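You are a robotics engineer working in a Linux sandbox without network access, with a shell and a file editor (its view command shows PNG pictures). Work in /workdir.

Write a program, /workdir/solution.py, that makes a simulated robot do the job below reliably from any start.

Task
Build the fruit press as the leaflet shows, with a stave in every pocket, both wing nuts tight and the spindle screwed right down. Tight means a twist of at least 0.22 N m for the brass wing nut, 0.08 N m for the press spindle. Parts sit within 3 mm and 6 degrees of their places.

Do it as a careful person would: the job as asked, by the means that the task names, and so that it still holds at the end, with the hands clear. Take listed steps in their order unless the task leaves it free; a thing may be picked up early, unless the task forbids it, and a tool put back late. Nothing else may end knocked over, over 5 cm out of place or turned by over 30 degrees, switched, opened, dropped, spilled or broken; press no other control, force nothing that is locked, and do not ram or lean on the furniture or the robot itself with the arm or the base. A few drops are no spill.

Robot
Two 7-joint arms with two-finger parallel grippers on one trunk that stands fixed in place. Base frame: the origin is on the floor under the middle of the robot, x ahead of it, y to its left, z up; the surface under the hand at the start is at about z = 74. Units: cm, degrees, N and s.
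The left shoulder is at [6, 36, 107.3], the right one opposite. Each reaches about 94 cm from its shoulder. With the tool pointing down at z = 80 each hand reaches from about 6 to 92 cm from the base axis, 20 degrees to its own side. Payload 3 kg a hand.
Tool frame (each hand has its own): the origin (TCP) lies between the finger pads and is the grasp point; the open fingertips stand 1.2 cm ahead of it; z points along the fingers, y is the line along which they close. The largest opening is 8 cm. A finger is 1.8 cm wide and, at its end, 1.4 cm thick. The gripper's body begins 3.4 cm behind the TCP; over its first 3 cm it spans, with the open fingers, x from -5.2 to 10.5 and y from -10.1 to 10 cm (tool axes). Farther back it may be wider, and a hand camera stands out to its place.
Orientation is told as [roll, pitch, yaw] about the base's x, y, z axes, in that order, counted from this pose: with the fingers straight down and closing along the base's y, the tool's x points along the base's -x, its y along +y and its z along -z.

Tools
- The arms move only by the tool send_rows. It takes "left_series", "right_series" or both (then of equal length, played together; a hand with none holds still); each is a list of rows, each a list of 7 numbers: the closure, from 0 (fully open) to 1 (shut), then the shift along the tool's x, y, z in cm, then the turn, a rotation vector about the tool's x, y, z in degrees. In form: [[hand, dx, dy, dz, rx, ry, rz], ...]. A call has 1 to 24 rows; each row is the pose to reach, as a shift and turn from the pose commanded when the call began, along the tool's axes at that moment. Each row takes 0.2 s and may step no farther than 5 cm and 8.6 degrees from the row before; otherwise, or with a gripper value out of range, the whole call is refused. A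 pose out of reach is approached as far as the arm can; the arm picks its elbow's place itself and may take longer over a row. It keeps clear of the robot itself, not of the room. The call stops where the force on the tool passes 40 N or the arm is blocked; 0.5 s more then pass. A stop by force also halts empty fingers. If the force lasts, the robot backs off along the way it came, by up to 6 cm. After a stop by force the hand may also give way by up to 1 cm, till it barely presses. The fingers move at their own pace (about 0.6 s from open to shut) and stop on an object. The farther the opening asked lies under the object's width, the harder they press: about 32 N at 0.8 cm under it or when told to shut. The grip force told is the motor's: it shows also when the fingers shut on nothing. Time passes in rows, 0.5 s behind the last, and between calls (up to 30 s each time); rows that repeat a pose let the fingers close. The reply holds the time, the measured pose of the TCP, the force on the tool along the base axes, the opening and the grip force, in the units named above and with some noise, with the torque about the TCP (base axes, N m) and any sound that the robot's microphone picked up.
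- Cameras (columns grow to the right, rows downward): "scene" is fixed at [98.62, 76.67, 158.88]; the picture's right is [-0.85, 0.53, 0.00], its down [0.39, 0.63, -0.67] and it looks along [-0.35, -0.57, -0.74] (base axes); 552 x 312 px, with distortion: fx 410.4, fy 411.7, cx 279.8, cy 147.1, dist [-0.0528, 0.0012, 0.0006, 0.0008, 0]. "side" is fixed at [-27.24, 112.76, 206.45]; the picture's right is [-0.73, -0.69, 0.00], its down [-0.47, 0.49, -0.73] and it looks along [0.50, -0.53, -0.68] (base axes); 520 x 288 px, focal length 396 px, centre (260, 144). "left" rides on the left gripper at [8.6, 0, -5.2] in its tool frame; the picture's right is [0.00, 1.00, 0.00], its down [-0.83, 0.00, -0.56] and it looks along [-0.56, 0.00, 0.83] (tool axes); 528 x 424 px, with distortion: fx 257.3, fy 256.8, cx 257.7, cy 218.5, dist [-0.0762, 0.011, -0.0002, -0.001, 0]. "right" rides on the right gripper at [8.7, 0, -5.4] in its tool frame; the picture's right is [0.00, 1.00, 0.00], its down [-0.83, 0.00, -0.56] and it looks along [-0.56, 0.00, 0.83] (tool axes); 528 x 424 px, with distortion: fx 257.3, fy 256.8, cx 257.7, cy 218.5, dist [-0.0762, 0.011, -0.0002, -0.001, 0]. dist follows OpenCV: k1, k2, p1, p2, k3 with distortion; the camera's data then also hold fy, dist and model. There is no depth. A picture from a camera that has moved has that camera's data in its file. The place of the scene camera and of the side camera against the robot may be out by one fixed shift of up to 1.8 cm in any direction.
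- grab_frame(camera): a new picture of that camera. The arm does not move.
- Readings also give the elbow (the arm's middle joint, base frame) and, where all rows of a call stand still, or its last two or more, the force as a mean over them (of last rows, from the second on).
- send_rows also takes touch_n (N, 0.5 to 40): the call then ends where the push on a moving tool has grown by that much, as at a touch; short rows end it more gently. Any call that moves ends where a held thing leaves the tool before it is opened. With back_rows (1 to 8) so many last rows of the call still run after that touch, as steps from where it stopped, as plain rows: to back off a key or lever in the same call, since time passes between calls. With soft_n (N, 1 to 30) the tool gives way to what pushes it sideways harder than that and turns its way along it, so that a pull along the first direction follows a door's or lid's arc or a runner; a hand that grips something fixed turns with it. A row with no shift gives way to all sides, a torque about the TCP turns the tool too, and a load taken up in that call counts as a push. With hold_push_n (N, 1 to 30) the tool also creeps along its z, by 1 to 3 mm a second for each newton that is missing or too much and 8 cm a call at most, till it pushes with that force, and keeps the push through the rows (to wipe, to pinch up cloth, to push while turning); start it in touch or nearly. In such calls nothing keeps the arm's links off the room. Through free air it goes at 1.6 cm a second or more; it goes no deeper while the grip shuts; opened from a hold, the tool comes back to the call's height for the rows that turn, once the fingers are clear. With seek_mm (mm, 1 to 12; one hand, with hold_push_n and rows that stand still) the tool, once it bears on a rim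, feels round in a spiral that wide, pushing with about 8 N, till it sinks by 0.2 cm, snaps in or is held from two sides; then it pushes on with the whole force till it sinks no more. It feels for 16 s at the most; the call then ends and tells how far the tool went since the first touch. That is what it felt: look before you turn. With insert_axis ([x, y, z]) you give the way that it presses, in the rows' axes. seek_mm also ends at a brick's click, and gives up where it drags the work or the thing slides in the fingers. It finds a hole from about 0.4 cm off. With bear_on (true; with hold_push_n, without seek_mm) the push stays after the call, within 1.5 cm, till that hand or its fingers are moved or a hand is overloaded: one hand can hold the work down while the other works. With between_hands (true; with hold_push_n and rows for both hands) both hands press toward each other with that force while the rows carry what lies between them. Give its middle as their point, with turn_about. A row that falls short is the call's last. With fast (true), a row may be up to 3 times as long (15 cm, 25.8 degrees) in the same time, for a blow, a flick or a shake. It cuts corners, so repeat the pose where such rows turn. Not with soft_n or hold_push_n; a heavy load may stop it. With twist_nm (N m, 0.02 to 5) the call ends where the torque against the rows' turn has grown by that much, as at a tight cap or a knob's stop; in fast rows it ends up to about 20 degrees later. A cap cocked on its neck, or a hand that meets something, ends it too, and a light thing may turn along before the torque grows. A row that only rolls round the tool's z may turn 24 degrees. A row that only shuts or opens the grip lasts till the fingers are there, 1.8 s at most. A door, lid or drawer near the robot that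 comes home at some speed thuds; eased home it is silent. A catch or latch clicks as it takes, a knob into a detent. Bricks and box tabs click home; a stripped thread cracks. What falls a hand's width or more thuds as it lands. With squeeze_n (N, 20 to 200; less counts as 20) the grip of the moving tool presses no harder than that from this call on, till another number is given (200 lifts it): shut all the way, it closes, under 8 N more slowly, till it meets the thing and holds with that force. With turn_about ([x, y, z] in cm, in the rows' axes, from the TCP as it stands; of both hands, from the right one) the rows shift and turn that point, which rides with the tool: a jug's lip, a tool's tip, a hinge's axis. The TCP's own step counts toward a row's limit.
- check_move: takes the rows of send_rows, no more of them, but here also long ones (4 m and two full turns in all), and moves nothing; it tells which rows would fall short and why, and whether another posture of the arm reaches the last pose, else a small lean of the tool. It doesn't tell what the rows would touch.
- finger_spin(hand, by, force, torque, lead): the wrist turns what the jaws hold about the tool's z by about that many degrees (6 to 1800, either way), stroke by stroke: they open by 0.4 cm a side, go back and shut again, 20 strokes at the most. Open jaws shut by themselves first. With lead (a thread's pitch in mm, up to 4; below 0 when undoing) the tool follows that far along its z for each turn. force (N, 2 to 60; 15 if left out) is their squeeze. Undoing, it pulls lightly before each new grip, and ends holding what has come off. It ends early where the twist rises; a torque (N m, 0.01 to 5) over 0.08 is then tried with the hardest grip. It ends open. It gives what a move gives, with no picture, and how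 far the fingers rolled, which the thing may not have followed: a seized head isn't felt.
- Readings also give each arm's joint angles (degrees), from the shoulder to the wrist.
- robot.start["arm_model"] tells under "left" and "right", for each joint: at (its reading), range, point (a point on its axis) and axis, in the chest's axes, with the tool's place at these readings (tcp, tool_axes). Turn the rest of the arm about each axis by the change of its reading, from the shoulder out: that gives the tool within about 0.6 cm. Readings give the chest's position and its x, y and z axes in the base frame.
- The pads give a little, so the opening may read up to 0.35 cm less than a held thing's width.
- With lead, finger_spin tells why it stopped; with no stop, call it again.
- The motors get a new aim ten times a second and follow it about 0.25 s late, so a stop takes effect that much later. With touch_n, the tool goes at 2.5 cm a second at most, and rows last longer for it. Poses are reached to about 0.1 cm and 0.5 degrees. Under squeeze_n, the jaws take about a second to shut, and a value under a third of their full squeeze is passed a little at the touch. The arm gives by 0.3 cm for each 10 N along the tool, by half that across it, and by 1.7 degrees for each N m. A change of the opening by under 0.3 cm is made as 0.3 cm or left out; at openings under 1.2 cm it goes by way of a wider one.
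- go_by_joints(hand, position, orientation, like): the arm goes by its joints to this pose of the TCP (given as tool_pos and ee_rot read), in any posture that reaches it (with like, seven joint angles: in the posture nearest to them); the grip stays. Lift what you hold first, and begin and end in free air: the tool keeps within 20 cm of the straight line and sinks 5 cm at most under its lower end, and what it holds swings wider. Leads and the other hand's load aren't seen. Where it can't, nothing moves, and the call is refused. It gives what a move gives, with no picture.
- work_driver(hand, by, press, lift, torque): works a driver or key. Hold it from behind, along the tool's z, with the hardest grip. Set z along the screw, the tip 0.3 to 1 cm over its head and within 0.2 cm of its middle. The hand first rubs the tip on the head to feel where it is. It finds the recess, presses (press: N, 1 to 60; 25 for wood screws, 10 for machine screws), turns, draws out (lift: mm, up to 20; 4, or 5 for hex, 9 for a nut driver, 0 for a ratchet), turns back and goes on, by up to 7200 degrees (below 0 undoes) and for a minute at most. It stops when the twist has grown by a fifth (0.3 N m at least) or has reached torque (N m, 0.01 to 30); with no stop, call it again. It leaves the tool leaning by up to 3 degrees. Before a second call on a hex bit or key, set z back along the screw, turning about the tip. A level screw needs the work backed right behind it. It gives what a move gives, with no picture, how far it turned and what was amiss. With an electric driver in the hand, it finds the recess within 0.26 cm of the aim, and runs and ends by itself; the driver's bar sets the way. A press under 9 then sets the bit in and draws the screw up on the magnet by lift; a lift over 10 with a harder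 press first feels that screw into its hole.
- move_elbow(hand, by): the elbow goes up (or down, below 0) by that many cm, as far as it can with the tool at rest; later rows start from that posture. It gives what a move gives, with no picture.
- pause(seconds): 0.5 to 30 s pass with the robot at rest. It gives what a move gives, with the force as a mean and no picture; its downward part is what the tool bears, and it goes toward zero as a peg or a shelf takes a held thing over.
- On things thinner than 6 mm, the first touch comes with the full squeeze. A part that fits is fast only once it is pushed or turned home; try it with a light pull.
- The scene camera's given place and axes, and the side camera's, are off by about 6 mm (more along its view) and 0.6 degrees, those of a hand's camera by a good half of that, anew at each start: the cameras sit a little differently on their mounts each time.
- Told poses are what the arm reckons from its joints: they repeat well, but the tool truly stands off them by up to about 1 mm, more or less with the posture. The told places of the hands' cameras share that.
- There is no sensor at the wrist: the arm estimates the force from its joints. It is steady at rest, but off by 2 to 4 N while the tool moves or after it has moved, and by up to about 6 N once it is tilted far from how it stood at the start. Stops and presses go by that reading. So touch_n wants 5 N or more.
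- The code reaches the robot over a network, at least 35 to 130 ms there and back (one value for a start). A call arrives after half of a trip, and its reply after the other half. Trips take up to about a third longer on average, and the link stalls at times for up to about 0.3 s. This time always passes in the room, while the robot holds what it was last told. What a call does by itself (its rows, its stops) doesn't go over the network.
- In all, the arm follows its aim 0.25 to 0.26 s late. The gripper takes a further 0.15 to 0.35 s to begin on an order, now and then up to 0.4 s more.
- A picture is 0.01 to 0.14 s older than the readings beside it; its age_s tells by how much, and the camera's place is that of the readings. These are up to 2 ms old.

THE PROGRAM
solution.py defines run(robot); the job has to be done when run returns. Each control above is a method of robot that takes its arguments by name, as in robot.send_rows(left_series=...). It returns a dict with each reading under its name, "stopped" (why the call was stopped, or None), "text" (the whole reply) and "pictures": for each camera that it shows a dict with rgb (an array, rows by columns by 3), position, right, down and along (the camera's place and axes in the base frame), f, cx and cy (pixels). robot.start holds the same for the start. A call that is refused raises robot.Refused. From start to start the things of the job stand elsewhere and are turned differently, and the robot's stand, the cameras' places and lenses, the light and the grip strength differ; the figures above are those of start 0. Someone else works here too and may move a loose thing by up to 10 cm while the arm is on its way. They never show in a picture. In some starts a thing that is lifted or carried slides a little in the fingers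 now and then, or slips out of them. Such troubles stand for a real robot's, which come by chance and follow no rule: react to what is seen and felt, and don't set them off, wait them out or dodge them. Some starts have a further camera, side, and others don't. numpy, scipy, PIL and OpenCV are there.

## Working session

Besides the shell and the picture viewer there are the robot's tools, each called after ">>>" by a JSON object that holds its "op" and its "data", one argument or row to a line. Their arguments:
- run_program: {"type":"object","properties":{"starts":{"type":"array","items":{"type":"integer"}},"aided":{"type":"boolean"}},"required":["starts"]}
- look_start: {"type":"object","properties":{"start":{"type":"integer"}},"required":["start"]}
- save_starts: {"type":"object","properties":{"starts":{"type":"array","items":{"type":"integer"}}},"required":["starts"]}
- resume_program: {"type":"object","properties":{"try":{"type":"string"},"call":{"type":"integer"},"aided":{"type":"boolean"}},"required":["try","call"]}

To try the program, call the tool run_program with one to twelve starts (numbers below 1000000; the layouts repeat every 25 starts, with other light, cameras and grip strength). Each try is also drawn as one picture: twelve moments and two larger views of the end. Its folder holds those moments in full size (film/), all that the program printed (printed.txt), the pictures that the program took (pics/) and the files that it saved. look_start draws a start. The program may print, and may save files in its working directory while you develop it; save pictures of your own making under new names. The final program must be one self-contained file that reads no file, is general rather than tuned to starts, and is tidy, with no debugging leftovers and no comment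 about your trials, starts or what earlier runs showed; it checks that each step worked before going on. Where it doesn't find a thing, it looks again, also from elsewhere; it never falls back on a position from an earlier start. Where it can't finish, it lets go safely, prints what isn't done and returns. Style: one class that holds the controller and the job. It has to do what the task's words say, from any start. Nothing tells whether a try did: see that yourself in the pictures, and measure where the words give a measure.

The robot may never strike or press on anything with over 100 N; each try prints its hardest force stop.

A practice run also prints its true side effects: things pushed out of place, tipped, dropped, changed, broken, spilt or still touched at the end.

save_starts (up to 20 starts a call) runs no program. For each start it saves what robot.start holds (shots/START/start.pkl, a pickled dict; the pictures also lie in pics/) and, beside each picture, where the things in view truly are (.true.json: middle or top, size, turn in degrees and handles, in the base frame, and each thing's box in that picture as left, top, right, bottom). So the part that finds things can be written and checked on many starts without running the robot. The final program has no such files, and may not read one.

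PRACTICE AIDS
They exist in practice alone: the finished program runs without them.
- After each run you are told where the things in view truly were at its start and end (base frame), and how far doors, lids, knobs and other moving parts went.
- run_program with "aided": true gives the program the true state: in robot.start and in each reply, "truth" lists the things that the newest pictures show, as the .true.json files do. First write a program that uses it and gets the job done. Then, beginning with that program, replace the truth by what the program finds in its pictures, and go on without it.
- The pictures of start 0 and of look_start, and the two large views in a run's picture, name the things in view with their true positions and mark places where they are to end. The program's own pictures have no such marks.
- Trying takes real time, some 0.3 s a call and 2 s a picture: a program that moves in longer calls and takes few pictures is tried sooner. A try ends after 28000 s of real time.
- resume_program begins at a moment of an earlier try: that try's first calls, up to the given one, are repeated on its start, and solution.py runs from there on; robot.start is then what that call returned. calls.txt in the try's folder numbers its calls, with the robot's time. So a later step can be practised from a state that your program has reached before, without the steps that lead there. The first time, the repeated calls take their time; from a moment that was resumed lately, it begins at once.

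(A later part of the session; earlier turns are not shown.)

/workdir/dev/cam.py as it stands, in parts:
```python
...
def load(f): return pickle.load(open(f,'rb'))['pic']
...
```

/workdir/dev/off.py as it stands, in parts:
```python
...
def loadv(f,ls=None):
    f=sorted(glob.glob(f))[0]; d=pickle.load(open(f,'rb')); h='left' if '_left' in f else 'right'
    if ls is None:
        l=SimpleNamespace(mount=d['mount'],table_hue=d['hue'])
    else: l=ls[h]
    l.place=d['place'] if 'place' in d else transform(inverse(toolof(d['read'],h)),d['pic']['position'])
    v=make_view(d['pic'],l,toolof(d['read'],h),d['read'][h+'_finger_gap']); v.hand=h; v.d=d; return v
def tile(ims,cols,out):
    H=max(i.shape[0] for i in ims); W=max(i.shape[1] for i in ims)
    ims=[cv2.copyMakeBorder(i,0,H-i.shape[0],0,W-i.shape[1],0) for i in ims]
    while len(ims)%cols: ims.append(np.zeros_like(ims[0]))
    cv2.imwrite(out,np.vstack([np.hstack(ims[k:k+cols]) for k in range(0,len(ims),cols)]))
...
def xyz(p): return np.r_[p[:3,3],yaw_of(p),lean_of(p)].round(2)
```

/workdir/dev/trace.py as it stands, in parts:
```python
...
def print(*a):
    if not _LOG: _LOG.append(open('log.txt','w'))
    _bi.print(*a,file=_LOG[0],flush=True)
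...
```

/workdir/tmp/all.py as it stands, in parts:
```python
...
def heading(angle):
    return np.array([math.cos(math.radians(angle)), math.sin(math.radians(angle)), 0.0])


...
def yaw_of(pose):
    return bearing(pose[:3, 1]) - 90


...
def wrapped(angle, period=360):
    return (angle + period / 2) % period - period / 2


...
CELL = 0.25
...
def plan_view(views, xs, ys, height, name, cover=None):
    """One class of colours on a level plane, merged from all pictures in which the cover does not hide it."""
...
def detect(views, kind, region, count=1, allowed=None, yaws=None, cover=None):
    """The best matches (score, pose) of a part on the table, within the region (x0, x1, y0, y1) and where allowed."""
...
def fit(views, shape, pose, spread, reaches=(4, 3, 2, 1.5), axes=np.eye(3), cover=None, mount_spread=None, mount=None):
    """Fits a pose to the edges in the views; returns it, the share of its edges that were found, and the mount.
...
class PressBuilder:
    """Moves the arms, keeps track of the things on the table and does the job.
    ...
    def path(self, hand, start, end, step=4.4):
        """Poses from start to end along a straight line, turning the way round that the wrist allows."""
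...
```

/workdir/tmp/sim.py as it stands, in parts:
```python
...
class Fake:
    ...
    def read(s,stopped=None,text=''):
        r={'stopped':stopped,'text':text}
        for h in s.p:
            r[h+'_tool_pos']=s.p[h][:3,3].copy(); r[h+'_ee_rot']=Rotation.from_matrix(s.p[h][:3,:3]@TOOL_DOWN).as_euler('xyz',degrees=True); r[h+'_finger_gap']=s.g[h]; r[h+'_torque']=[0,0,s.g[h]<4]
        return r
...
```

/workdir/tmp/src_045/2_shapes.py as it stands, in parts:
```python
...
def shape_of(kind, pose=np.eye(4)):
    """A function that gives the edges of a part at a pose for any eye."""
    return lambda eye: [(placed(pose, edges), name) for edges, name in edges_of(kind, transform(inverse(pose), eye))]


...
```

```bash
cd /workdir && cat src/3_vision.py; cat tmp/w7.py; cat dev/off.py; cat dev/trace.py dev/x4.py
```

```text
# ---------------------------------------------------------------- pictures

CAMERA = np.array([8.6, 0.0, -5.2])
CAMERA_AXIS = np.array([-0.56, 0.0, 0.83])
CELL = 0.25


def finger_boxes(gap):
    """The fingers in the tool frame, as pairs of corners; the one at -y is the mirror image."""
    return [((-0.9, gap / 2, back), (0.9, gap / 2 + thickness, ahead))
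            for back, ahead, thickness in ((-0.8, 1.2, 1.5), (-2.1, -0.8, 2.2), (-3.4, -2.1, 2.9))]


def make_view(picture, lens, tool, gap):
    """A hand camera's picture; the lens holds what has been learnt about that camera."""
    u, _, vt = np.linalg.svd(np.array([picture["right"], picture["down"], picture["along"]], float).T)
    view = SimpleNamespace(rgb=picture["rgb"].astype(np.float32), lens=lens, tool=tool, cache={},
                           told=frame(transform(tool, lens.place), u @ vt),
                           focal=np.array([picture["f"], picture.get("fy", picture["f"])]),
                           centre=np.array([picture["cx"], picture["cy"]]),
                           distortion=np.array(picture.get("dist", np.zeros(5)), float))
    view.open = np.ones(view.rgb.shape[:2], np.uint8)
    view.open[:3] = view.open[-28:] = view.open[:, :3] = view.open[:, -3:] = 0
    for low, high in finger_boxes(gap):
        for side in (1, -1):
            corners = [(x, side * y, z) for x in (low[0], high[0]) for y in (low[1], high[1]) for z in (low[2], high[2])]
            hull = cv2.convexHull(project(view, transform(tool, corners)).astype(np.int32))
            cv2.fillConvexPoly(view.open, hull, 0)
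            cv2.polylines(view.open, [hull], True, 0, 7)
    return view


def camera_pose(view, mount=None):
    mount = view.lens.mount if mount is None else mount
    return view.told @ frame(mount[:3], rotation(mount[3:6]))


def project(view, points, mount=None):
    camera = camera_pose(view, mount)
    local = (points - camera[:3, 3]) @ camera[:3, :3]
    x, y = np.moveaxis(np.clip(local[..., :2] / np.maximum(local[..., 2:], 0.5), -2, 2), -1, 0)
    k1, k2, p1, p2, k3 = view.distortion
    r2 = x * x + y * y
    radial = 1 + r2 * (k1 + r2 * (k2 + r2 * k3))
    bent = np.stack([x * radial + 2 * p1 * x * y + p2 * (r2 + 2 * x * x),
                     y * radial + 2 * p2 * x * y + p1 * (r2 + 2 * y * y)], -1)
    return bent * view.focal + view.centre


def sample(image, pixels, method=cv2.INTER_LINEAR):
    pixels = pixels.astype(np.float32)
    return cv2.remap(image, pixels[..., 0], pixels[..., 1], method, borderMode=cv2.BORDER_REPLICATE)


def in_sight(view, pixels):
    u, v = np.moveaxis(np.rint(pixels).astype(int), -1, 0)
    return view.open[v.clip(0, view.open.shape[0] - 1), u.clip(0, view.open.shape[1] - 1)] > 0


def channel(view, name):
    """A picture's brightness in one mix of colours, or in several, for finding edges."""
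    if name not in view.cache:
        wood = (-1, 3, -2)
        weights = {"R": (1, 0, 0), "red": (0.8, -1.1, 0), "yellow": (0.3, 0.7, -1), "wood": wood, "grey": (0.4, 0.3, 0.3),
                   "any": (0.4, 0.3, 0.3), "dark": (-0.4, -0.3, -0.3), "all": np.c_[np.eye(3), wood]}
        view.cache[name] = view.rgb @ np.float32(weights[name])
    return view.cache[name]


def hues(view):
    logs = np.log(cv2.GaussianBlur(view.rgb, (0, 0), 0.6) + 8)
    return np.dstack([logs[..., 0] - logs[..., 1], logs[..., 1] - logs[..., 2]]), logs.mean(2)


def colour_class(view, name):
    """How much each pixel belongs to a class of colours, from 0 to 1."""
    if "classes" not in view.cache:
        def ramp(value, width):
            return np.clip(value / width, 0, 1).astype(np.float32)
        hue, light = hues(view)
        a, b = np.moveaxis(hue - view.lens.table_hue, -1, 0)
        around = median_filter(cv2.resize(light, None, fx=0.125, fy=0.125, interpolation=cv2.INTER_AREA), 11)
        contrast = light - cv2.resize(around, light.shape[::-1])
        red, plain = ramp(a - b - 0.12, 0.25), 1 - ramp(abs(a + b) - 0.22, 0.15)
        view.cache["classes"] = {
            "red": red, "yellow": ramp(b - 0.22, 0.2) * ramp(b - a, 0.12), "warm": ramp(a + b - 0.22, 0.2) * (1 - red),
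            "wood": ramp(b - 0.15, 0.12) * ramp(b - a, 0.08),
            "steel": ramp(contrast - 0.02, 0.2) * plain, "black": ramp(-contrast - 0.2, 0.4) * plain,
            "hole": ramp(cv2.GaussianBlur(light, (0, 0), 6) - light - 0.1, 0.4)}
    return view.cache["classes"][name]


def plan_view(views, xs, ys, height, name, cover=None):
    """One class of colours on a level plane, merged from all pictures in which the cover does not hide it."""
    points = np.stack([*np.meshgrid(xs, ys, indexing="ij"), np.full((len(xs), len(ys)), TABLE + height)], -1)
    total, weights = 0, 1e-12
    for view in views:
        pixels = project(view, points)
        weight = in_sight(view, pixels) / ((points - view.told[:3, 3]) ** 2).sum(-1) ** 2
        weight *= unobstructed(view, points, cover)
        total, weights = total + weight * sample(colour_class(view, name), pixels), weights + weight
    return (total / weights).astype(np.float32)


def detect(views, kind, region, count=1, allowed=None, yaws=None, cover=None):
    """The best matches (score, pose) of a part on the table, within the region (x0, x1, y0, y1) and where allowed."""
    size = {"pan": 13.5, "beam": 15.5, "rack": 16, "hoop": 9, "leaflet": 25}.get(kind, 7)
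    xs, ys = (np.arange(low - size, high + size, CELL) for low, high in (region[:2], region[2:]))
    half = round(size / CELL)
    u, v = np.meshgrid(*[np.arange(-half, half + 1) * CELL] * 2, indexing="ij")
    planes = [plan_view(views, xs, ys, height, name, cover) for height, name, _, _ in pattern_of(kind, u, v)]
    best, best_yaw = -np.inf, 0
    for yaw in np.arange(0, max(SYMMETRY[kind], 1), 4 if size > 10 else 7.5) if yaws is None else yaws:
        c, s = heading(yaw)[:2]
        layers = pattern_of(kind, c * u + s * v, c * v - s * u)
        score = sum(cv2.matchTemplate(plane, (inside / inside.sum() - outside / outside.sum()).astype(np.float32), cv2.TM_CCORR)
                    for plane, (_, _, inside, outside) in zip(planes, layers)) / len(layers)
        best_yaw, best = np.where(score > best, yaw, best_yaw), np.maximum(best, score)
    xs, ys, matches = xs[half:-half], ys[half:-half], []
    if allowed is not None:
        best[~allowed(np.stack(np.meshgrid(xs, ys, indexing="ij"), -1))] = -np.inf
    for _ in range(count):
        i, j = np.unravel_index(best.argmax(), best.shape)
        matches.append((float(best[i, j]), upright(xs[i], ys[j], TABLE, best_yaw[i, j])))
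        best[np.hypot(xs[:, None] - xs[i], ys - ys[j]) < 3] = -np.inf
    return matches


def carve(views, name, region, cover, alike, cell):
    """Points in the space over the region, and how surely each holds something of a class of colours.

    Two pictures must show the colour there, other than on the things that are alike, and none may show another.
    """
    points = np.stack(np.meshgrid(np.arange(*region[:2], cell), np.arange(*region[2:], cell), TABLE + np.arange(cell / 2, 14, cell), indexing="ij"), -1)
    support = veto = 0
    for view in views:
        pixels = project(view, points)
        colour = sample(colour_class(view, name), pixels.reshape(len(pixels), -1, 2)).reshape(points.shape[:3])
        shown = in_sight(view, pixels) & unobstructed(view, points, cover, 1.0)
        support, veto = support + shown * colour * unobstructed(view, points, alike, -100), veto + shown * (1 - colour)
    return points, np.clip(support - 1, 0, 1) * np.clip(1.2 - 1.5 * veto, 0, 1)


def detect_staves(views, region, cover, alike, count=3, cell=0.5):
    """The best matches (score, pose) of a stave that lies, leans or stands anywhere in the region; its roll is left open."""
    points, solid = carve(views, "wood", region, cover, alike, cell)
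    solid = gaussian_filter(solid, 1.0, mode="constant")
    ways = np.array([rotation(UP * yaw) @ rotation((0, lean, 0)) for lean in range(0, 91, 10)
                     for yaw in np.arange(0, 360, 10 / max(heading(lean)[1], 0.03))])
    matches = []
    while len(matches) < count and solid.max() > 0.1:
        middles = np.argwhere(solid > 0.5 * solid.max())
        middles = middles[::math.ceil(len(middles) / 500)]
        steps = np.linspace(-0.45, 0.45, 9)[:, None, None] * STAVE / cell * ways[:, :, 2]
        scores = map_coordinates(solid, np.moveaxis(middles[:, None, None] + steps, -1, 0), order=1).mean(1)
        k, way = np.unravel_index(scores.argmax(), scores.shape)
        pose = frame(points[tuple(middles[k])], ways[way]) @ upright(z=-STAVE / 2)
        matches.append((float(scores[k, way]), pose))
        local = transform(inverse(pose), points)
        solid[(np.hypot(local[..., 0], local[..., 1]) < 2) & (abs(local[..., 2] - STAVE / 2) < 6)] = 0
    return matches


def find_edges(view, edges, name, reach, mount):
    """Looks along each edge's normal for the nearest strong step: its pixel, the normal, whether there is one.

    In several colours at once, for the outline of a plain body, it takes the first strong step on the way out.
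    """
    pixels = project(view, edges[:, :3], mount)
    along = project(view, edges[:, :3] + 0.02 * edges[:, 3:6], mount) - pixels
    along /= np.linalg.norm(along, axis=1)[:, None] + 1e-9
    normal = np.c_[-along[:, 1], along[:, 0]]
    normal *= np.where(((project(view, edges[:, :3] + 0.02 * edges[:, 6:], mount) - pixels) * normal).sum(1) < 0, -1, 1)[:, None]
    steps = np.arange(-reach - 2, reach + 2.01, 0.25)
    track = pixels[:, None] + steps[:, None] * normal[:, None]
    profile = sum(sample(channel(view, name), track + k * along[:, None], cv2.INTER_CUBIC) for k in (-1, 0, 1)) / 3
    slope = -4 * gaussian_filter1d(profile, 2.0, axis=1, order=1)
    if name in ("any", "all"):
        slope = abs(slope) if name == "any" else np.sqrt((slope ** 2).mean(2))
    peak = (slope >= np.roll(slope, 1, 1)) & (slope >= np.roll(slope, -1, 1)) & (abs(steps) <= reach)
    if name == "all":
        peak &= slope > np.maximum(0.3 * (slope * peak).max(1, keepdims=True), 3.5)
        peak &= peak.cumsum(1) == 1
    row, at = np.arange(len(edges)), np.where(peak, slope * np.exp(-0.5 * (steps / reach) ** 2), -1).argmax(1).clip(1, len(steps) - 2)
    before, top, after = slope[row, at - 1], slope[row, at], slope[row, at + 1]
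    offset = steps[at] + 0.125 * (before - after) / np.minimum(before - 2 * top + after, -1e-6)
    return pixels + offset[:, None] * normal, normal, peak[row, at] & (top > 2.0)


def depth_map(view, points):
    """How far the nearest of the points is in each patch of 4 x 4 pixels and its neighbours."""
    depth = np.full((view.rgb.shape[0] // 4 + 2, view.rgb.shape[1] // 4 + 2), 999, np.float32)
    ahead = (points - view.told[:3, 3]) @ view.told[:3, 2] > 2
    np.minimum.at(depth, patches(view, points[ahead]), np.linalg.norm(points[ahead] - view.told[:3, 3], axis=1))
    return cv2.erode(depth, np.ones((3, 3)))


def unobstructed(view, points, cover, margin=0.0):
    """Which of the points lie in front of the cover's, or by less than the margin behind them."""
    nearest = np.inf if cover is None else depth_map(view, cover)[patches(view, points)]
    return np.linalg.norm(points - view.told[:3, 3], axis=-1) < nearest + margin


def patches(view, points):
    u, v = np.moveaxis(project(view, points) // 4, -1, 0).astype(int) + 1
    return v.clip(0, view.rgb.shape[0] // 4 + 1), u.clip(0, view.rgb.shape[1] // 4 + 1)


def fit(views, shape, pose, spread, reaches=(4, 3, 2, 1.5), axes=np.eye(3), cover=None, mount_spread=None, mount=None):
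    """Fits a pose to the edges in the views; returns it, the share of its edges that were found, and the mount.

    shape(eye) gives the edges, spread how far each of the six freedoms (along the axes) is likely to be off,
    cover the points of things that may hide it. With mount_spread the camera's mount is fitted as well,
    beginning from the one given or from the one known.
    """
    sigma = np.r_[spread, [] if mount_spread is None else mount_spread]
    free = np.flatnonzero(sigma)
    state = np.r_[np.zeros(6), [] if mount_spread is None else views[0].lens.mount if mount is None else mount]
    depths = [None if cover is None else depth_map(view, cover) for view in views]

    def mount_of(values):
        return None if mount_spread is None else values[6:]

    def misses(values):
        moved = nudged(pose, values, axes)
        return np.concatenate([((project(view, transform(moved, points), mount_of(values)) - pixels) * normals).sum(1)
                               for view, points, pixels, normals in found])

    for reach in reaches:
        now, found, expected = nudged(pose, state, axes), [], 0
        for view, depth in zip(views, depths):
            eye = camera_pose(view, mount_of(state))[:3, 3]
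            for local, name in shape(transform(inverse(now), eye)):
                edges = placed(now, local)
                shown = in_sight(view, project(view, edges[:, :3], mount_of(state)))
                if depth is not None:
                    shown &= np.linalg.norm(edges[:, :3] - view.told[:3, 3], axis=1) < depth[patches(view, edges[:, :3])] + 1.8
                if shown.any():
                    pixels, normals, good = find_edges(view, edges[shown], name, reach, mount_of(state))
                    found.append((view, local[shown][good, :3], pixels[good], normals[good]))
                    expected += shown.sum()
        if sum(len(points) for _, points, _, _ in found) < 8:
            return pose, 0.0, mount_of(state)
        for _ in range(3):
            miss = misses(state)
            slopes = np.stack([(misses(state + 1e-4 * np.eye(len(state))[k]) - miss) / 1e-4 for k in free], 1)
            weight, stiffness = 1 / (1 + (4 * miss / reach) ** 2), (0.35 / sigma[free]) ** 2
            state[free] -= np.linalg.solve(slopes.T @ (slopes * weight[:, None]) + np.diag(stiffness),
                                           slopes.T @ (miss * weight) + stiffness * state[free])
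    return nudged(pose, state, axes), float((abs(misses(state)) < 0.6 * reaches[-1]).sum() / expected), mount_of(state)


def best_fit(fits):
    return max(fits, key=lambda result: result[1])


def colour_share(views, kind, pose, cover):
    """How much of a part's colour the pictures show where it would be seen at a pose."""
    points, values = transform(pose, SOLIDS[kind][::3]), []
    for view in views:
        pixels = project(view, points)
        shown = in_sight(view, pixels) & unobstructed(view, points, cover, 0.5)
        values += list(sample(colour_class(view, COLOURS[kind]), pixels[None])[0][shown])
    return np.mean(values) if len(values) > 20 else 0.0


def table_front(views):
    """The x of the table's near edge, before which the tiled floor shows."""
    xs = np.arange(25, 75, CELL)
    floor = np.median(plan_view(views, xs, np.arange(-35, 35, 1.0), 0, "warm"), axis=1) > 0.4
    return xs[np.cumsum(np.where(floor, 1.0, -1.0) * (np.cumsum(floor) > 0)).argmax()]


def table_side(views, front, start):
    """The y of the table's side that lies outward of the start, less a margin; the start if that side doesn't show."""
    ys = start + np.sign(start) * np.arange(0, 30, 0.5)
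    floor = np.median(plan_view(views, np.arange(front + 2, 95), ys, 0, "warm"), axis=0) > 0.4
    return ys[max(0, floor.argmax() - 6)]


def table_hue(views):
    """The table's colour as a camera shows it."""
    points = np.array([(x, y, TABLE) for x in range(60, 85) for y in range(-55, 55, 2)])
    pixels = [project(view, points) for view in views]
    return np.median(np.vstack([sample(hues(view)[0], at[None])[0][in_sight(view, at)] for view, at in zip(views, pixels)]), axis=0)

exec(open('/workdir/dev/off.py').read())
R='runs/045_start56/'
b=PressBuilder.__new__(PressBuilder); b.__dict__.update(pickle.load(open(R+'state_survey.pkl','rb'))); b.load=None
V=b.first_views
print([(round(s,2),xyz(p)) for s,p in detect(V,'pan',(b.front-1,103,-72,68),3)], b.front, [v.lens.table_hue for v in V])
ims=[]
for k in (1,3,10,13):
    v=loadv(R+f'v{k:03d}*'); c=project(v,np.array([[73.2,1.7,78]]))[0].astype(int)+200
    im=cv2.copyMakeBorder(v.rgb[:,:,::-1].astype(np.uint8),200,200,200,200,0); v.lens.table_hue=b.lens[v.hand].table_hue
    m=cv2.copyMakeBorder(cv2.cvtColor((colour_class(v,'red')*255).astype(np.uint8),cv2.COLOR_GRAY2BGR),200,200,200,200,0)
    ims.append(np.vstack([i[c[1]-150:c[1]+150,c[0]-150:c[0]+150] for i in(im,m)]))
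tile(ims,4,'tmp/a.png')
# offline helpers
import glob,pickle,json,sys,time
import os
_src=''.join(open(_f).read() for _f in sorted(glob.glob('/workdir/src/[0-9]*.py'))); _fn=f'/workdir/tmp/all.py'; open(_fn,'w').write(_src); exec(compile(_src,_fn,'exec'))
np.set_printoptions(precision=3,suppress=True,linewidth=170)
def toolof(r,h): return frame(r[h+'_tool_pos'],Rotation.from_euler('xyz',r[h+'_ee_rot'],degrees=True).as_matrix()@TOOL_DOWN)
def lenses(): return {h:SimpleNamespace(mount=np.zeros(6),table_hue=np.zeros(2)) for h in ('left','right')}
def loadv(f,ls=None):
    f=sorted(glob.glob(f))[0]; d=pickle.load(open(f,'rb')); h='left' if '_left' in f else 'right'
    if ls is None:
        l=SimpleNamespace(mount=d['mount'],table_hue=d['hue'])
    else: l=ls[h]
    l.place=d['place'] if 'place' in d else transform(inverse(toolof(d['read'],h)),d['pic']['position'])
    v=make_view(d['pic'],l,toolof(d['read'],h),d['read'][h+'_finger_gap']); v.hand=h; v.d=d; return v
def tile(ims,cols,out):
    H=max(i.shape[0] for i in ims); W=max(i.shape[1] for i in ims)
    ims=[cv2.copyMakeBorder(i,0,H-i.shape[0],0,W-i.shape[1],0) for i in ims]
    while len(ims)%cols: ims.append(np.zeros_like(ims[0]))
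    cv2.imwrite(out,np.vstack([np.hstack(ims[k:k+cols]) for k in range(0,len(ims),cols)]))
def draw(v,shape,pose,sc=3,pad=25,hidden=None):
    im=cv2.resize(v.rgb[:,:,::-1].astype(np.uint8),None,fx=sc,fy=sc,interpolation=cv2.INTER_CUBIC); U=[]; eye=camera_pose(v)[:3,3]
    for E,ch in shape(transform(inverse(pose),eye)):
        P=transform(pose,E[:,:3]); px=project(v,P); ok=in_sight(v,px)
        if hidden: ok&=~hidden(P,eye)
        uv=(px+0.5)*sc-0.5; U.append(uv[ok])
        for u,o in zip(uv,ok): cv2.circle(im,(int(round(u[0])),int(round(u[1]))),1,(0,255,0) if o else (255,0,0),-1)
    U=np.vstack(U)
    if not len(U): return im[:50,:50]
    lo=np.maximum(U.min(0)-pad,0).astype(int); hi=(U.max(0)+pad).astype(int)
    return im[lo[1]:hi[1],lo[0]:hi[0]]
def xyz(p): return np.r_[p[:3,3],yaw_of(p),lean_of(p)].round(2)

# ======== dev only: tracing
import pickle as _pk, time as _time, traceback as _tb
np.set_printoptions(precision=2,suppress=True,linewidth=170)
def _x(p): return None if p is None else np.r_[p[:3,3],yaw_of(p),lean_of(p)].round(2)
_N=[0]; _C=[0]
import builtins as _bi
_LOG=[]
def print(*a):
    if not _LOG: _LOG.append(open('log.txt','w'))
    _bi.print(*a,file=_LOG[0],flush=True)
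class _Rob:
    def __init__(s,r): s._r=r; s.start=r.start; s.Refused=r.Refused; s.pic=None; s.truth=None; s.drop=None; s.last=r.start
    def __getattr__(s,n):
        f=getattr(s._r,n)
        def g(**k):
            if n=='send_rows' and s.drop is not None:
                key=[x for x in k if x.endswith('_series')][0]; rows=k[key]
                if rows[0][0]==1 and any(abs(v)>1e-6 for v in rows[-1][1:4]):
                    if len(rows)>s.drop:
                        w=s.last[key.replace('series','finger_gap')]
                        k[key]=[[1-(w+.5)/8 if i>=s.drop-1 else 1]+r[1:] for i,r in enumerate(rows[:s.drop+2])]; s.drop=None
                        f(**k); o=f(**{key:[[1,0,0,0,0,0,0]]}); _C[0]+=2; print('   INJECTED DROP')
                        o['stopped']='x'; o['text']='the held thing left the tool'; s.last=o; return o
                    s.drop-=len(rows)
            o=f(**k); _C[0]+=1; s.last=o
            if n=='grab_frame': s.pic=o['pictures'][k['camera']]; s.truth=o.get('truth')
            ex=[x for x in o['text'].split('\n') if not x.startswith(('left_','right_','clock','chest','left joints','right joints','stops so far'))]
            if n not in('grab_frame','check_move') and ex and not('touch_n' in k and len(ex)==1 and 'as much as was asked' in ex[0]): print('      !!',_C[0],n,[e[:260] for e in ex])
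            return o
        return g
def _wrap(name,fmt):
    f=getattr(PressBuilder,name,None)
    if f is None: return
    def g(s,*a,**k):
        r=f(s,*a,**k); print(fmt(s,r,*a,**k)); return r
    setattr(PressBuilder,name,g)
_look=PressBuilder.look
def _lk(s,hand):
    v=_look(s,hand); _N[0]+=1
    _pk.dump({'pic':s.robot.pic,'read':{k:x for k,x in s.reading.items() if k!='pictures'},'truth':s.robot.truth,'mount':s.lens[hand].mount,'place':s.lens[hand].place,'hue':s.lens[hand].table_hue,'things':s.things,'load':s.load,'front':s.front},open(f'v{_N[0]:03d}_{hand}.pkl','wb'))
    return v
PressBuilder.look=_lk
_fit=fit
def fit(*a,**k):
    r=_fit(*a,**k); print(f'     v{_N[0]} fit share {r[1]:.2f} moved',r[0][:3,3]-a[2][:3,3],rotvec(r[0]@inverse(a[2])),'' if r[2] is None else r[2]); return r
def _st(s,h): l=s.reading; return f"c{_C[0]} t{l['clock']} {h[0]} {_x(s.tool(h))} F{l.get(h+'_mean force',l[h+'_contact_force'])} M{l[h+'_torque']} gap {l[h+'_finger_gap']}"
_wrap('lower',lambda s,r,h,p,*a,**k:f"    lower left {r:.2f} err {s.tool(h)[:2,3]-p[:2,3]} {rotvec(s.tool(h)@inverse(p))} "+_st(s,h)+(' stop' if s.reading['stopped'] else ''))
_wrap('take',lambda s,r,n,p:f"  took {n} cost {p.cost:.1f} at {_x(s.things[n].pose)} "+_st(s,p.hand))
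_wrap('measure_load',lambda s,r,v:f"    hold {s.load.hold[:3,3]} {rotvec(s.load.hold@frame(axes=TOOL_DOWN))}")
_wrap('fit_pan',lambda s,r,*a:f"    pan {r} {_x(s.things['pan'].pose)}")
def _save(b,tag): _pk.dump({k:v for k,v in b.__dict__.items() if k not in('robot','reading')},open(f'state_{tag}.pkl','wb')); print('== STATE',tag,'after call',_C[0])
def _truth(b,w=''):
    for t in b.robot.grab_frame(camera='scene').get('truth') or []:
        if w in t['name']: print('   T',t['name'],t['centre'],t['yaw'],t['tilt'],t['foot_top_z'])
def _load(robot,path):
    b=PressBuilder.__new__(PressBuilder); b.robot=_Rob(robot); b.reading=robot.start; b.__dict__.update(_pk.load(open(path,'rb')))
    for t in b.things.values():
        t.misses=getattr(t,'misses',0)
    return b
_wrap('roll',lambda s,r,h,a,*x,**k:f"    roll {a:.0f} -> {wrist_of(h,s.tool(h))[1]:.0f} "+_st(s,h)+(' STOP' if r else ''))
_att=PressBuilder.attempt
def _attempt(s,step,*a):
    print('=====',step.__name__,a,'c',_C[0],'t',s.reading['clock'],'v',_N[0])
    r=_att(s,step,*a); _save(s,step.__name__+''.join(a).replace(' ','')); return r
PressBuilder.attempt=_attempt
def _end():
    _LOG[0].flush()
    L=open('log.txt').read().split('\n')
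    for l in L:
        if l.startswith(('Trouble','Not done','The press','Traceback')): _bi.print(l[:150])
_tw=PressBuilder.try_twist
def _twist(s,h):
    g=s.grip; R=[]
    def gg(hh,o): R.extend([s.reading[h+'_torque'][2],s.tool(h)]); return g(hh,o)
    s.grip=gg; r=_tw(s,h); del s.grip
    print(f"    twist {r:.2f} drop {R[0]-s.reading[h+'_torque'][2]:.2f} spring {rotvec(inverse(R[1])@s.tool(h))[2]/1.7:.2f}"); return r
PressBuilder.try_twist=_twist
_wrap('shown_at',lambda s,r,n,h,v:f"    shown_at {n} {r[1]:.2f} colour {colour_share(v,s.things[n].kind,r[0],s.cover(h,n)):.2f}")
_wrap('plan_drag',lambda s,r,n:f"  DRAG {n} at {_x(s.things[n].pose)} "+(f"{r[0]} {_x(r[1])} {r[2]}" if r else 'NONE'))
_gr=PressBuilder.grip
def _grip(s,h,o):
    r=_gr(s,h,o)
    if o==0: print(f"    grip {r}")
    return r
PressBuilder.grip=_grip
def run(robot):
    try: PressBuilder(_Rob(robot)).build()
    except Exception: print(_tb.format_exc())
    _end()
```

```bash
cd /workdir && sed -n 1,60p src/2_shapes.py; head -c 2500 runs/045_start56/log.txt; ls runs/045_start56 | head -50
```

```text
# ---------------------------------------------------------------- the parts

POST, POST_SHOULDER, POST_TIP = 11.0, 13.2, 15.4
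PAN_FLOOR, PAN_RIM, POCKET_RADIUS = 3.0, 4.6, 5.25
STAVE, RACK_FLOOR, RACK_TOP = 9.0, 0.5, 2.3
DRAIN_TOP, PLATE_TOP, HOOP_TOP, BEAM_TOP, BUSH_TOP = 2.6, 5.35, 1.7, 1.4, 2.4
NUT_TOP, BLOCK_TOP = 1.12, 4.87
THREAD_START, THREAD_DEPTH, HUB_BOTTOM, HANDLE, SPINDLE_TOP, HUB_RADIUS = 2.0, 3.1, 4.3, 6.3, 7.0, 1.19
HOOP_LIP, NUT_GRIP, SPINDLE_GRIP = 1.4, 1.45, 6.5
POCKETS = [upright(*POCKET_RADIUS * heading(15 + 30 * k)[:2], PAN_FLOOR, 105 + 30 * k) for k in range(12)]
SLOTS = [upright(5.4 * (i - 1.5), 5.0 * (j - 1), RACK_FLOOR) for j in range(3) for i in range(4)]
SPINDLE_LYING = frame((0, HANDLE, HUB_RADIUS), rotation((90, 0, 0)))
NUT_LYING = [frame(UP * height, rotation((lean, 0, 0))) @ upright(z=-1) for height, lean in ((0.8, 97), (0.68, 122))]
STAVE_FLIPS = [upright(z=STAVE / 2) @ frame(axes=rotation(turn)) @ upright(z=-STAVE / 2) for turn in np.vstack([np.zeros(3), 180 * np.eye(3)])]
# The eight ways in which a stave lies along x with its middle over the origin, and how wide it is then.
STAVE_LYING = [(frame(UP * half, rotation((0, end, 0)) @ rotation(UP * (roll + turn))) @ upright(z=-STAVE / 2), width)
               for roll, half, width in ((90, 0.45, 2.2), (0, 1.1, 0.9)) for turn in (0, 180) for end in (90, -90)]

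# How deep a threaded part goes before its thread meets, its height when home, its pitch, how far the fingers must rise to pass
# over it, and the twist (N m) to leave it with.
THREADS = {"nut": SimpleNamespace(depth=0.8, home=POST_SHOULDER + BEAM_TOP, pitch=0.125, rise=0.0, twist=0.45),
           "spindle": SimpleNamespace(depth=THREAD_DEPTH, home=POST_SHOULDER + BUSH_TOP - HUB_BOTTOM, pitch=0.175, rise=2.4, twist=0.25)}

# Where each part is set down in the pan's frame, in the leaflet's order; threaded parts are screwed on from there.
SEATS = {name: [pose @ upright(yaw=yaw) for yaw in range(0, 360, period)] for name, (pose, period) in {
    "drain": (upright(z=PAN_FLOOR), 15),
    **{f"stave {k + 1}": (POCKETS[(k + 6) % 12], 180) for k in range(12)},
    "hoop": (upright(z=PAN_FLOOR + STAVE - HOOP_LIP, yaw=90), 180),
    "plate": (upright(z=PAN_FLOOR + DRAIN_TOP), 15),
    "beam": (upright(z=POST_SHOULDER), 180),
    "first nut": (upright(POST, 0, POST_TIP - 0.05), 30),
    "second nut": (upright(-POST, 0, POST_TIP - 0.05), 30),
    "spindle": (upright(z=POST_SHOULDER + BUSH_TOP - THREAD_DEPTH), 30),
}.items()}


# An edge is a row of nine numbers: a point, its tangent, and the normal along which the colour fades.

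def line(start, end, normal, count, trim=0.2):
    start, end = np.array(start, float), np.array(end, float)
    points = start + np.linspace(trim, 1 - trim, count)[:, None] * (end - start)
    return np.c_[points, np.tile(unit(end - start), (count, 1)), np.tile(normal, (count, 1))]


def circle(radius, z, sign, count, x=0.0):
    outward = np.array([heading(360 * (k + 0.5) / count) for k in range(count)])
    return np.c_[outward * radius + (x, 0, z), np.cross(UP, outward), outward * sign]


def rectangle(dx, dy, z, sign, count_x, count_y, x=0.0):
    sides = [line((x - dx, s * dy, z), (x + dx, s * dy, z), (0, s * sign, 0), count_x, 0.6 / max(count_x, 1)) for s in (1, -1)]
    ends = [line((x + s * dx, -dy, z), (x + s * dx, dy, z), (s * sign, 0, 0), count_y, 0.6 / count_y) for s in (1, -1)]
    return np.vstack(sides + ends)


def placed(pose, edges):
    return np.c_[transform(pose, edges[:, :3]), edges[:, 3:6] @ pose[:3, :3].T, edges[:, 6:] @ pose[:3, :3].T]


===== survey () c 0 t 0.0 v 0
     v7 fit share 0.98 moved [-0.1   0.17  0.  ] [0.   0.   1.92] 
     v7 fit share 0.98 moved [-0.1   0.17  0.  ] [0.   0.   1.92] 
     v7 fit share 0.98 moved [-0.1   0.17  0.  ] [0.   0.   1.92] 
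     v8 fit share 0.45 moved [-0.36 -0.31  0.  ] [ 0.    0.   -3.03] 
     v8 fit share 0.83 moved [-0.4  -0.35  0.  ] [ 0.    0.   -4.47] 
     v8 fit share 0.83 moved [-0.4  -0.35  0.  ] [ 0.    0.   -4.47] 
     v9 fit share 0.64 moved [-0.12 -0.26  0.18] [0.  0.  5.2] 
     v9 fit share 0.73 moved [-0.34 -0.4   0.23] [0.   0.   6.85] 
     v9 fit share 0.73 moved [-0.34 -0.4   0.23] [0.   0.   6.85] 
     v9 fit share 0.77 moved [-0.2  -0.21  0.27] [ 0.    0.   -2.04] 
     v9 fit share 0.73 moved [-0.34 -0.4   0.22] [ 0.    0.   -2.15] 
     v9 fit share 0.73 moved [-0.34 -0.4   0.22] [ 0.    0.   -2.15] 
     v9 fit share 0.45 moved [-0.34 -0.27  0.15] [0.  0.  0.4] 
     v9 fit share 0.73 moved [-0.34 -0.4   0.22] [  0.     0.   -11.15] 
     v9 fit share 0.73 moved [-0.34 -0.4   0.22] [  0.     0.   -11.14] 
== STATE survey after call 30
===== prepare_pan () c 30 t 48.9 v 9
     v10 fit share 0.10 moved [0.17 0.15 0.  ] [ 0.    0.   -0.29] [-0.02 -0.01  0.06 -0.05  0.15  0.11]
     v10 fit share 0.16 moved [0.33 0.66 0.  ] [ 0.    0.   -3.44] 
     v10 fit share 0.37 moved [1.61 1.48 0.  ] [ 0.    0.   -8.89] [-0.2   0.59 -4.6  -0.23 -0.15 -0.12]
     v10 fit share 0.14 moved [0.02 0.07 0.  ] [0.   0.   0.05] [-0.01  0.02 -0.15  0.09 -0.07 -0.05]
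     v10 fit share 0.18 moved [0.41 0.17 0.  ] [0.   0.   0.09] [-0.04  0.52 -4.3  -0.45  0.31  0.22]
    pan False [70.5 -0.5 74.  -8.   0. ]
Trouble: the pan is not where it was seen.
     v13 fit share 0.26 moved [ 0.09 -0.01  0.  ] [ 0.    0.   -0.67] 
     v13 fit share 0.90 moved [-0.89  0.91  0.  ] [ 0.    0.   -0.86] 
     v13 fit share 0.66 moved [ 0.   -0.02  0.  ] [ 0.    0.   -0.29] 
    pan False [73.75  1.   74.    8.    0.  ]
     v14 fit share 0.20 moved [ 0.07 -0.06  0.  ] [0.   0.   0.58] 
     v14 fit share 0.84 moved [ 1.01 -1.51  0.  ] [  0.     0.   -13.58] 
     v14 fit share 0.46 moved [ 0.06 -0.05  0.  ] [ 0.    0.   -0.84] 
    pan False [  71.75    3.5    74.   -156.      0.  ]
     v15 fit share 0.12 moved [0.06 0.08 0.  ] [0.   0.   0.95] 
     v15 fit share 0.17 moved [-1.09  0.35  0.  ] [ 0.    0.   -3.76] 
     v15 fit share 0.15 moved [-0.04 -0.1   0.  ] [0.   0.   0.55] 
    pan False [  75.75    3.75   74.   -188.      0.  ]
     v20 fit share 0calls.txt
film
film.png
log.txt
pics
printed.txt
solution.py
state_prepare_pan.pkl
state_survey.pkl
state_withdraw.pkl
v001_right.pkl
v002_right.pkl
v003_left.pkl
v004_left.pkl
v005_right.pkl
v006_right.pkl
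v007_right.pkl
v008_right.pkl
v009_right.pkl
v010_left.pkl
v011_right.pkl
v012_right.pkl
v013_left.pkl
v014_left.pkl
v015_left.pkl
v016_right.pkl
v017_right.pkl
v018_left.pkl
v019_left.pkl
v020_left.pkl
v021_left.pkl
v022_left.pkl
v023_right.pkl
v024_right.pkl
v025_left.pkl
v026_left.pkl
v027_left.pkl
v028_right.pkl
v029_right.pkl
v030_left.pkl
v031_left.pkl
v032_left.pkl
v033_left.pkl
v034_left.pkl
v035_left.pkl
v036_right.pkl
v037_right.pkl
v038_left.pkl
v039_left.pkl
v040_left.pkl
```

```bash
cd /workdir && cat > tmp/p2.py <<'E'
exec(open('/workdir/dev/off.py').read())
import re
for R in sorted(glob.glob('runs/04[245]_start*')):
    if not os.path.exists(R+'/state_survey.pkl'): continue
    if int(R.split('start')[1])%int(sys.argv[2])!=int(sys.argv[1]): continue
    b=PressBuilder.__new__(PressBuilder); b.__dict__.update(pickle.load(open(R+'/state_survey.pkl','rb'))); b.load=None
    V=b.first_views
    d=pickle.load(open(R+'/v001_right.pkl','rb')); T=[t for t in (d['truth'] or [])+(pickle.load(open(R+'/v003_left.pkl','rb'))['truth'] or []) if 'pan' in t['name']][0]
    yaw=T['yaw']-180; c=np.array(T['centre'][:2])+1.3*heading(T['yaw']+90)[:2]
    M=detect(V,'pan',(b.front-1,103,-72,68),4); out=[]
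    for s,p in M:
        f=fit(V,shape_of('pan'),p,(1,1,0,0,0,6),(12,8,5,3))
        out.append(f"{s:.2f} e{np.linalg.norm(p[:2,3]-c):.1f},{wrapped(yaw_of(p)-yaw):.0f} -> {f[1]:.2f} e{np.linalg.norm(f[0][:2,3]-c):.1f},{wrapped(yaw_of(f[0])-yaw):.0f}")
    print(R[5:],' | '.join(out[:3]),flush=True)
E
(python3 tmp/p2.py 0 2 > tmp/o0.txt &  python3 tmp/p2.py 1 2 > tmp/o1.txt; wait); cat tmp/o0.txt tmp/o1.txt | sort; grep -n "def pattern_of" -A32 src/2_shapes.py
```

```text
202:def pattern_of(kind, x, y):
203-    """A part from above as layers: height over the table, colour class, where that is and where it is not."""
204-    r, ax, ay = np.hypot(x, y), abs(x), abs(y)
205-    if kind == "pan":
206-        arms, spout = (ax > 8) & (ax < 12.5) & (ay < 1.6), (ax < 0.9) & (y > 7.8) & (y < 9.8)
207-        return [(4.2, "red", r < 7.3, (r > 8.6) & (r < 10) & (ay > 3) & (ax > 2)),
208-                (2.6, "red", arms, (ax > 9.5) & (ax < 12.5) & (ay > 2.6) & (ay < 4)),
209-                (3.8, "red", spout, spout[::-1, ::-1])]
210-    if kind == "hoop":
211-        lugs = (ax > 6.8) & (ax < 8.2) & (ay < 0.9)
212-        return [(1.4, "red", (r > 4.9) & (r < 6.3), (r < 3.8) | (r > 7.3) & (r < 8.3) & (ay > 2)),
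213-                (1.4, "red", lugs, (ax > 7.2) & (ax < 8.4) & (ay > 1.7) & (ay < 3))]
214-    if kind == "beam":
215-        return [(1.3, "red", (ax > 2) & (ax < 12.3) & (ay < 1.4), (ax < 15) & (ay < 3.6) & ((ax > 13.3) | (ay > 2.5))),
216-                (2.5, "yellow", (r > 0.9) & (r < 1.5), (r > 2.3) & (r < 3.3))]
217-    if kind == "plate":
218-        return [(1.3, "yellow", (r > 2) & (r < 4.4), (r > 5.4) & (r < 6.4))]
219-    if kind == "drain":
220-        return [(0.4, "steel", (r > 1.8) & (r < 4.3), (r > 5) & (r < 6.2))]
221-    if kind == "nut":
222-        return [(1.5, "yellow", (r < 0.8) | (ax < 1.7) & (ay < 0.3), (r < 3.4) & ((r > 2.5) | (ay > 1.4)))]
223-    if kind == "block":
224-        square = np.maximum(ax, ay)
225-        return [(BLOCK_TOP, "warm", (square > 1.2) & (square < 3.1), (square > 4.6) & (square < 5.6)),
226-                (BLOCK_TOP, "hole", square < 0.7, (square > 1.2) & (square < 2.4))]
227-    if kind == "rack":
228-        tops = (abs(wrapped(x - 2.7, 5.4)) < 1.1) & (abs(wrapped(y, 5.0)) < 0.45) & (ax < 10) & (ay < 7)
229-        return [(RACK_TOP, "warm", (ax < 10.2) & (ay < 6.4), (ax < 12.6) & (ay < 8.8) & ((ax > 11.2) | (ay > 7.4))),
230-                (RACK_FLOOR + STAVE, "yellow", tops, (ax < 13) & (ay < 9) & ~tops)]
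231-    if kind == "leaflet":
232-        return [(0.5, "steel", (x > 0.5) & (x < 2) & (ay < 20.5), (x > -3) & (x < -1) & (ay < 20.5) | (x > 0) & (x < 2) & (ay > 22) & (ay < 25))]
233-    handle = (ax > 1.4) & (ax < 3.8) & (ay < 0.55)
234-    if kind == "lying spindle":Traceback (most recent call last):
  File "/workdir/tmp/p2.py", line 7, in <module>
    V=b.first_views
      ^^^^^^^^^^^^^
AttributeError: 'PressBuilder' object has no attribute 'first_views'. Did you mean: 'close_views'?
Traceback (most recent call last):
  File "/workdir/tmp/p2.py", line 7, in <module>
    V=b.first_views
      ^^^^^^^^^^^^^
AttributeError: 'PressBuilder' object has no attribute 'first_views'. Did you mean: 'close_views'?
```

```bash
cd /workdir && sed -i "s/04\[245\]/04[45]/" tmp/p2.py && (python3 tmp/p2.py 0 2 > tmp/o0.txt &  python3 tmp/p2.py 1 2 > tmp/o1.txt; wait); cat tmp/o0.txt tmp/o1.txt | sort
```

```text
044_start38 0.93 e0.2,1 -> 0.68 e0.5,-0 | 0.62 e3.4,-19 -> 0.44 e2.6,-14 | 0.61 e3.0,165 -> 0.34 e1.8,172
044_start39 0.80 e0.4,0 -> 0.91 e0.5,0 | 0.66 e3.3,-172 -> 0.92 e0.5,-180 | 0.65 e3.4,176 -> 0.91 e0.5,180
044_start40 0.81 e0.3,-1 -> 0.92 e0.4,0 | 0.60 e3.0,-169 -> 0.39 e1.8,-173 | 0.60 e3.4,-21 -> 0.28 e2.9,-19
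044_start41 0.93 e0.8,-2 -> 0.83 e0.2,-0 | 0.65 e2.8,10 -> 0.45 e1.3,5 | 0.63 e2.3,174 -> 0.83 e0.2,179
044_start42 0.76 e0.7,-0 -> 0.79 e0.1,0 | 0.63 e2.5,176 -> 0.79 e0.1,-180 | 0.60 e2.6,12 -> 0.79 e0.1,0
044_start43 0.83 e0.6,1 -> 0.69 e0.4,1 | 0.63 e2.9,-7 -> 0.40 e1.0,-4 | 0.62 e3.5,165 -> 0.26 e3.4,170
044_start44 0.83 e0.5,-1 -> 0.90 e0.9,-0 | 0.61 e3.5,11 -> 0.49 e3.0,9 | 0.61 e3.7,163 -> 0.44 e3.7,170
044_start45 0.89 e0.4,1 -> 0.89 e0.1,0 | 0.64 e3.2,-7 -> 0.41 e2.8,-9 | 0.62 e3.4,165 -> 0.35 e2.9,170
044_start46 0.81 e1.1,-1 -> 0.75 e1.0,1 | 0.64 e2.8,171 -> 0.65 e0.9,175 | 0.62 e3.7,-9 -> 0.34 e3.4,-6
044_start47 0.89 e0.0,-1 -> 0.75 e0.8,1 | 0.66 e3.1,-169 -> 0.76 e0.8,-179 | 0.61 e3.6,159 -> 0.27 e3.2,169
044_start48 0.81 e1.1,-3 -> 0.68 e0.5,-1 | 0.67 e2.5,5 -> 0.45 e0.5,3 | 0.61 e3.0,161 -> 0.35 e1.6,172
044_start49 0.82 e1.4,-3 -> 0.79 e0.2,0 | 0.68 e2.7,5 -> 0.77 e0.2,0 | 0.64 e3.6,-163 -> 0.40 e3.2,-168
045_start50 0.82 e0.9,1 -> 0.82 e0.9,-1 | 0.61 e3.7,161 -> 0.36 e3.4,165 | 0.61 e3.4,-19 -> 0.27 e3.6,-16
045_start51 0.77 e0.5,-0 -> 0.74 e0.3,-0 | 0.62 e3.2,-20 -> 0.37 e2.9,-12 | 0.61 e3.4,164 -> 0.43 e3.2,167
045_start52 0.94 e0.8,0 -> 0.83 e0.6,0 | 0.67 e3.7,8 -> 0.33 e2.8,9 | 0.64 e2.5,-164 -> 0.34 e2.1,-170
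045_start53 0.89 e0.3,-1 -> 0.77 e0.2,-1 | 0.63 e3.4,-165 -> 0.39 e3.3,-168 | 0.63 e3.2,7 -> 0.36 e2.8,9
045_start54 0.85 e0.5,1 -> 0.79 e0.3,0 | 0.62 e3.8,165 -> 0.48 e3.1,165 | 0.61 e3.2,17 -> 0.24 e3.1,14
045_start55 0.81 e0.6,2 -> 0.89 e0.6,1 | 0.61 e4.0,162 -> 0.32 e3.6,167 | 0.61 e3.6,22 -> 0.31 e3.2,23
045_start56 0.61 e3.5,-15 -> 0.35 e3.0,-13 | 0.61 e1.5,1 -> 0.51 e0.7,2 | 0.58 e3.1,-175 -> 0.70 e0.8,-180
045_start57 0.89 e0.5,-1 -> 0.74 e0.5,0 | 0.61 e2.8,163 -> 0.36 e2.9,170 | 0.61 e3.6,-21 -> 0.31 e2.8,-13
045_start58 0.87 e0.9,-2 -> 0.81 e0.2,-0 | 0.62 e3.7,10 -> 0.42 e3.1,8 | 0.61 e3.3,-22 -> 0.22 e3.1,-16
045_start59 0.82 e1.1,-3 -> 0.93 e0.7,-0 | 0.63 e2.1,9 -> 0.37 e1.1,6 | 0.61 e3.9,-163 -> 0.42 e2.9,-170
045_start60 0.80 e0.3,2 -> 0.93 e0.6,1 | 0.63 e3.4,174 -> 0.65 e0.7,171 | 0.63 e2.8,-10 -> 0.93 e0.6,1
045_start61 0.86 e0.7,-2 -> 0.77 e0.6,0 | 0.62 e3.0,-22 -> 0.33 e1.8,-11 | 0.62 e3.8,10 -> 0.45 e3.3,8
```

```bash
cd /workdir && cat > tmp/p3.py <<'E'
exec(open('/workdir/dev/off.py').read())
R='runs/045_start56/'
for k in (1,2,3,4,10,13):
    v=loadv(R+f'v{k:03d}*'); print(k,v.hand,[(t['centre'],t['yaw']) for t in v.d['truth'] or [] if 'pan' in t['name']])
b=PressBuilder.__new__(PressBuilder); b.__dict__.update(pickle.load(open(R+'state_survey.pkl','rb'))); b.load=None
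V=b.first_views
xs,ys=np.arange(55,92,CELL),np.arange(-18,20,CELL)
ims=[]
for vs in ([V[0]],[V[1]],[V[2]],[V[3]],V):
    ims.append(cv2.resize(cv2.cvtColor((plan_view(vs,xs,ys,4.2,'red')*255).astype(np.uint8),cv2.COLOR_GRAY2BGR),None,fx=2,fy=2))
    print([(round(s,2),xyz(p)) for s,p in detect(vs,'pan',(b.front-1,103,-72,68),2)])
tile(ims,5,'tmp/a.png')
E
python3 tmp/p3.py
```

```text
1 right [([73.1, 3.0, 81.7], -173.0)]
2 right [([73.1, 3.0, 81.7], -173.0)]
3 left [([73.1, 3.0, 81.7], -173.0)]
4 left [([73.1, 3.0, 81.7], -173.0)]
10 left [([73.1, 3.0, 81.7], -173.0)]
13 left [([73.1, 3.0, 81.7], -173.0)]
[(0.82, array([72.75,  0.  , 74.  ,  4.  ,  0.  ])), (0.73, array([70.25, -1.75, 74.  , -4.  ,  0.  ]))]
[(0.67, array([ 77.  ,  -4.25,  74.  , -16.  ,   0.  ])), (0.61, array([ 74.25,  -5.5 ,  74.  , -20.  ,   0.  ]))]
[(0.93, array([72.25,  2.  , 74.  ,  8.  ,  0.  ])), (0.63, array([  70.,    4.,   74., -168.,    0.]))]
[(0.7, array([  75.75,    7.5 ,   74.  , -160.  ,    0.  ])), (0.7, array([72.25,  3.5 , 74.  ,  4.  ,  0.  ]))]
[(0.61, array([70.5, -0.5, 74. , -8. ,  0. ])), (0.61, array([73.5 ,  0.25, 74.  ,  8.  ,  0.  ]))]
```

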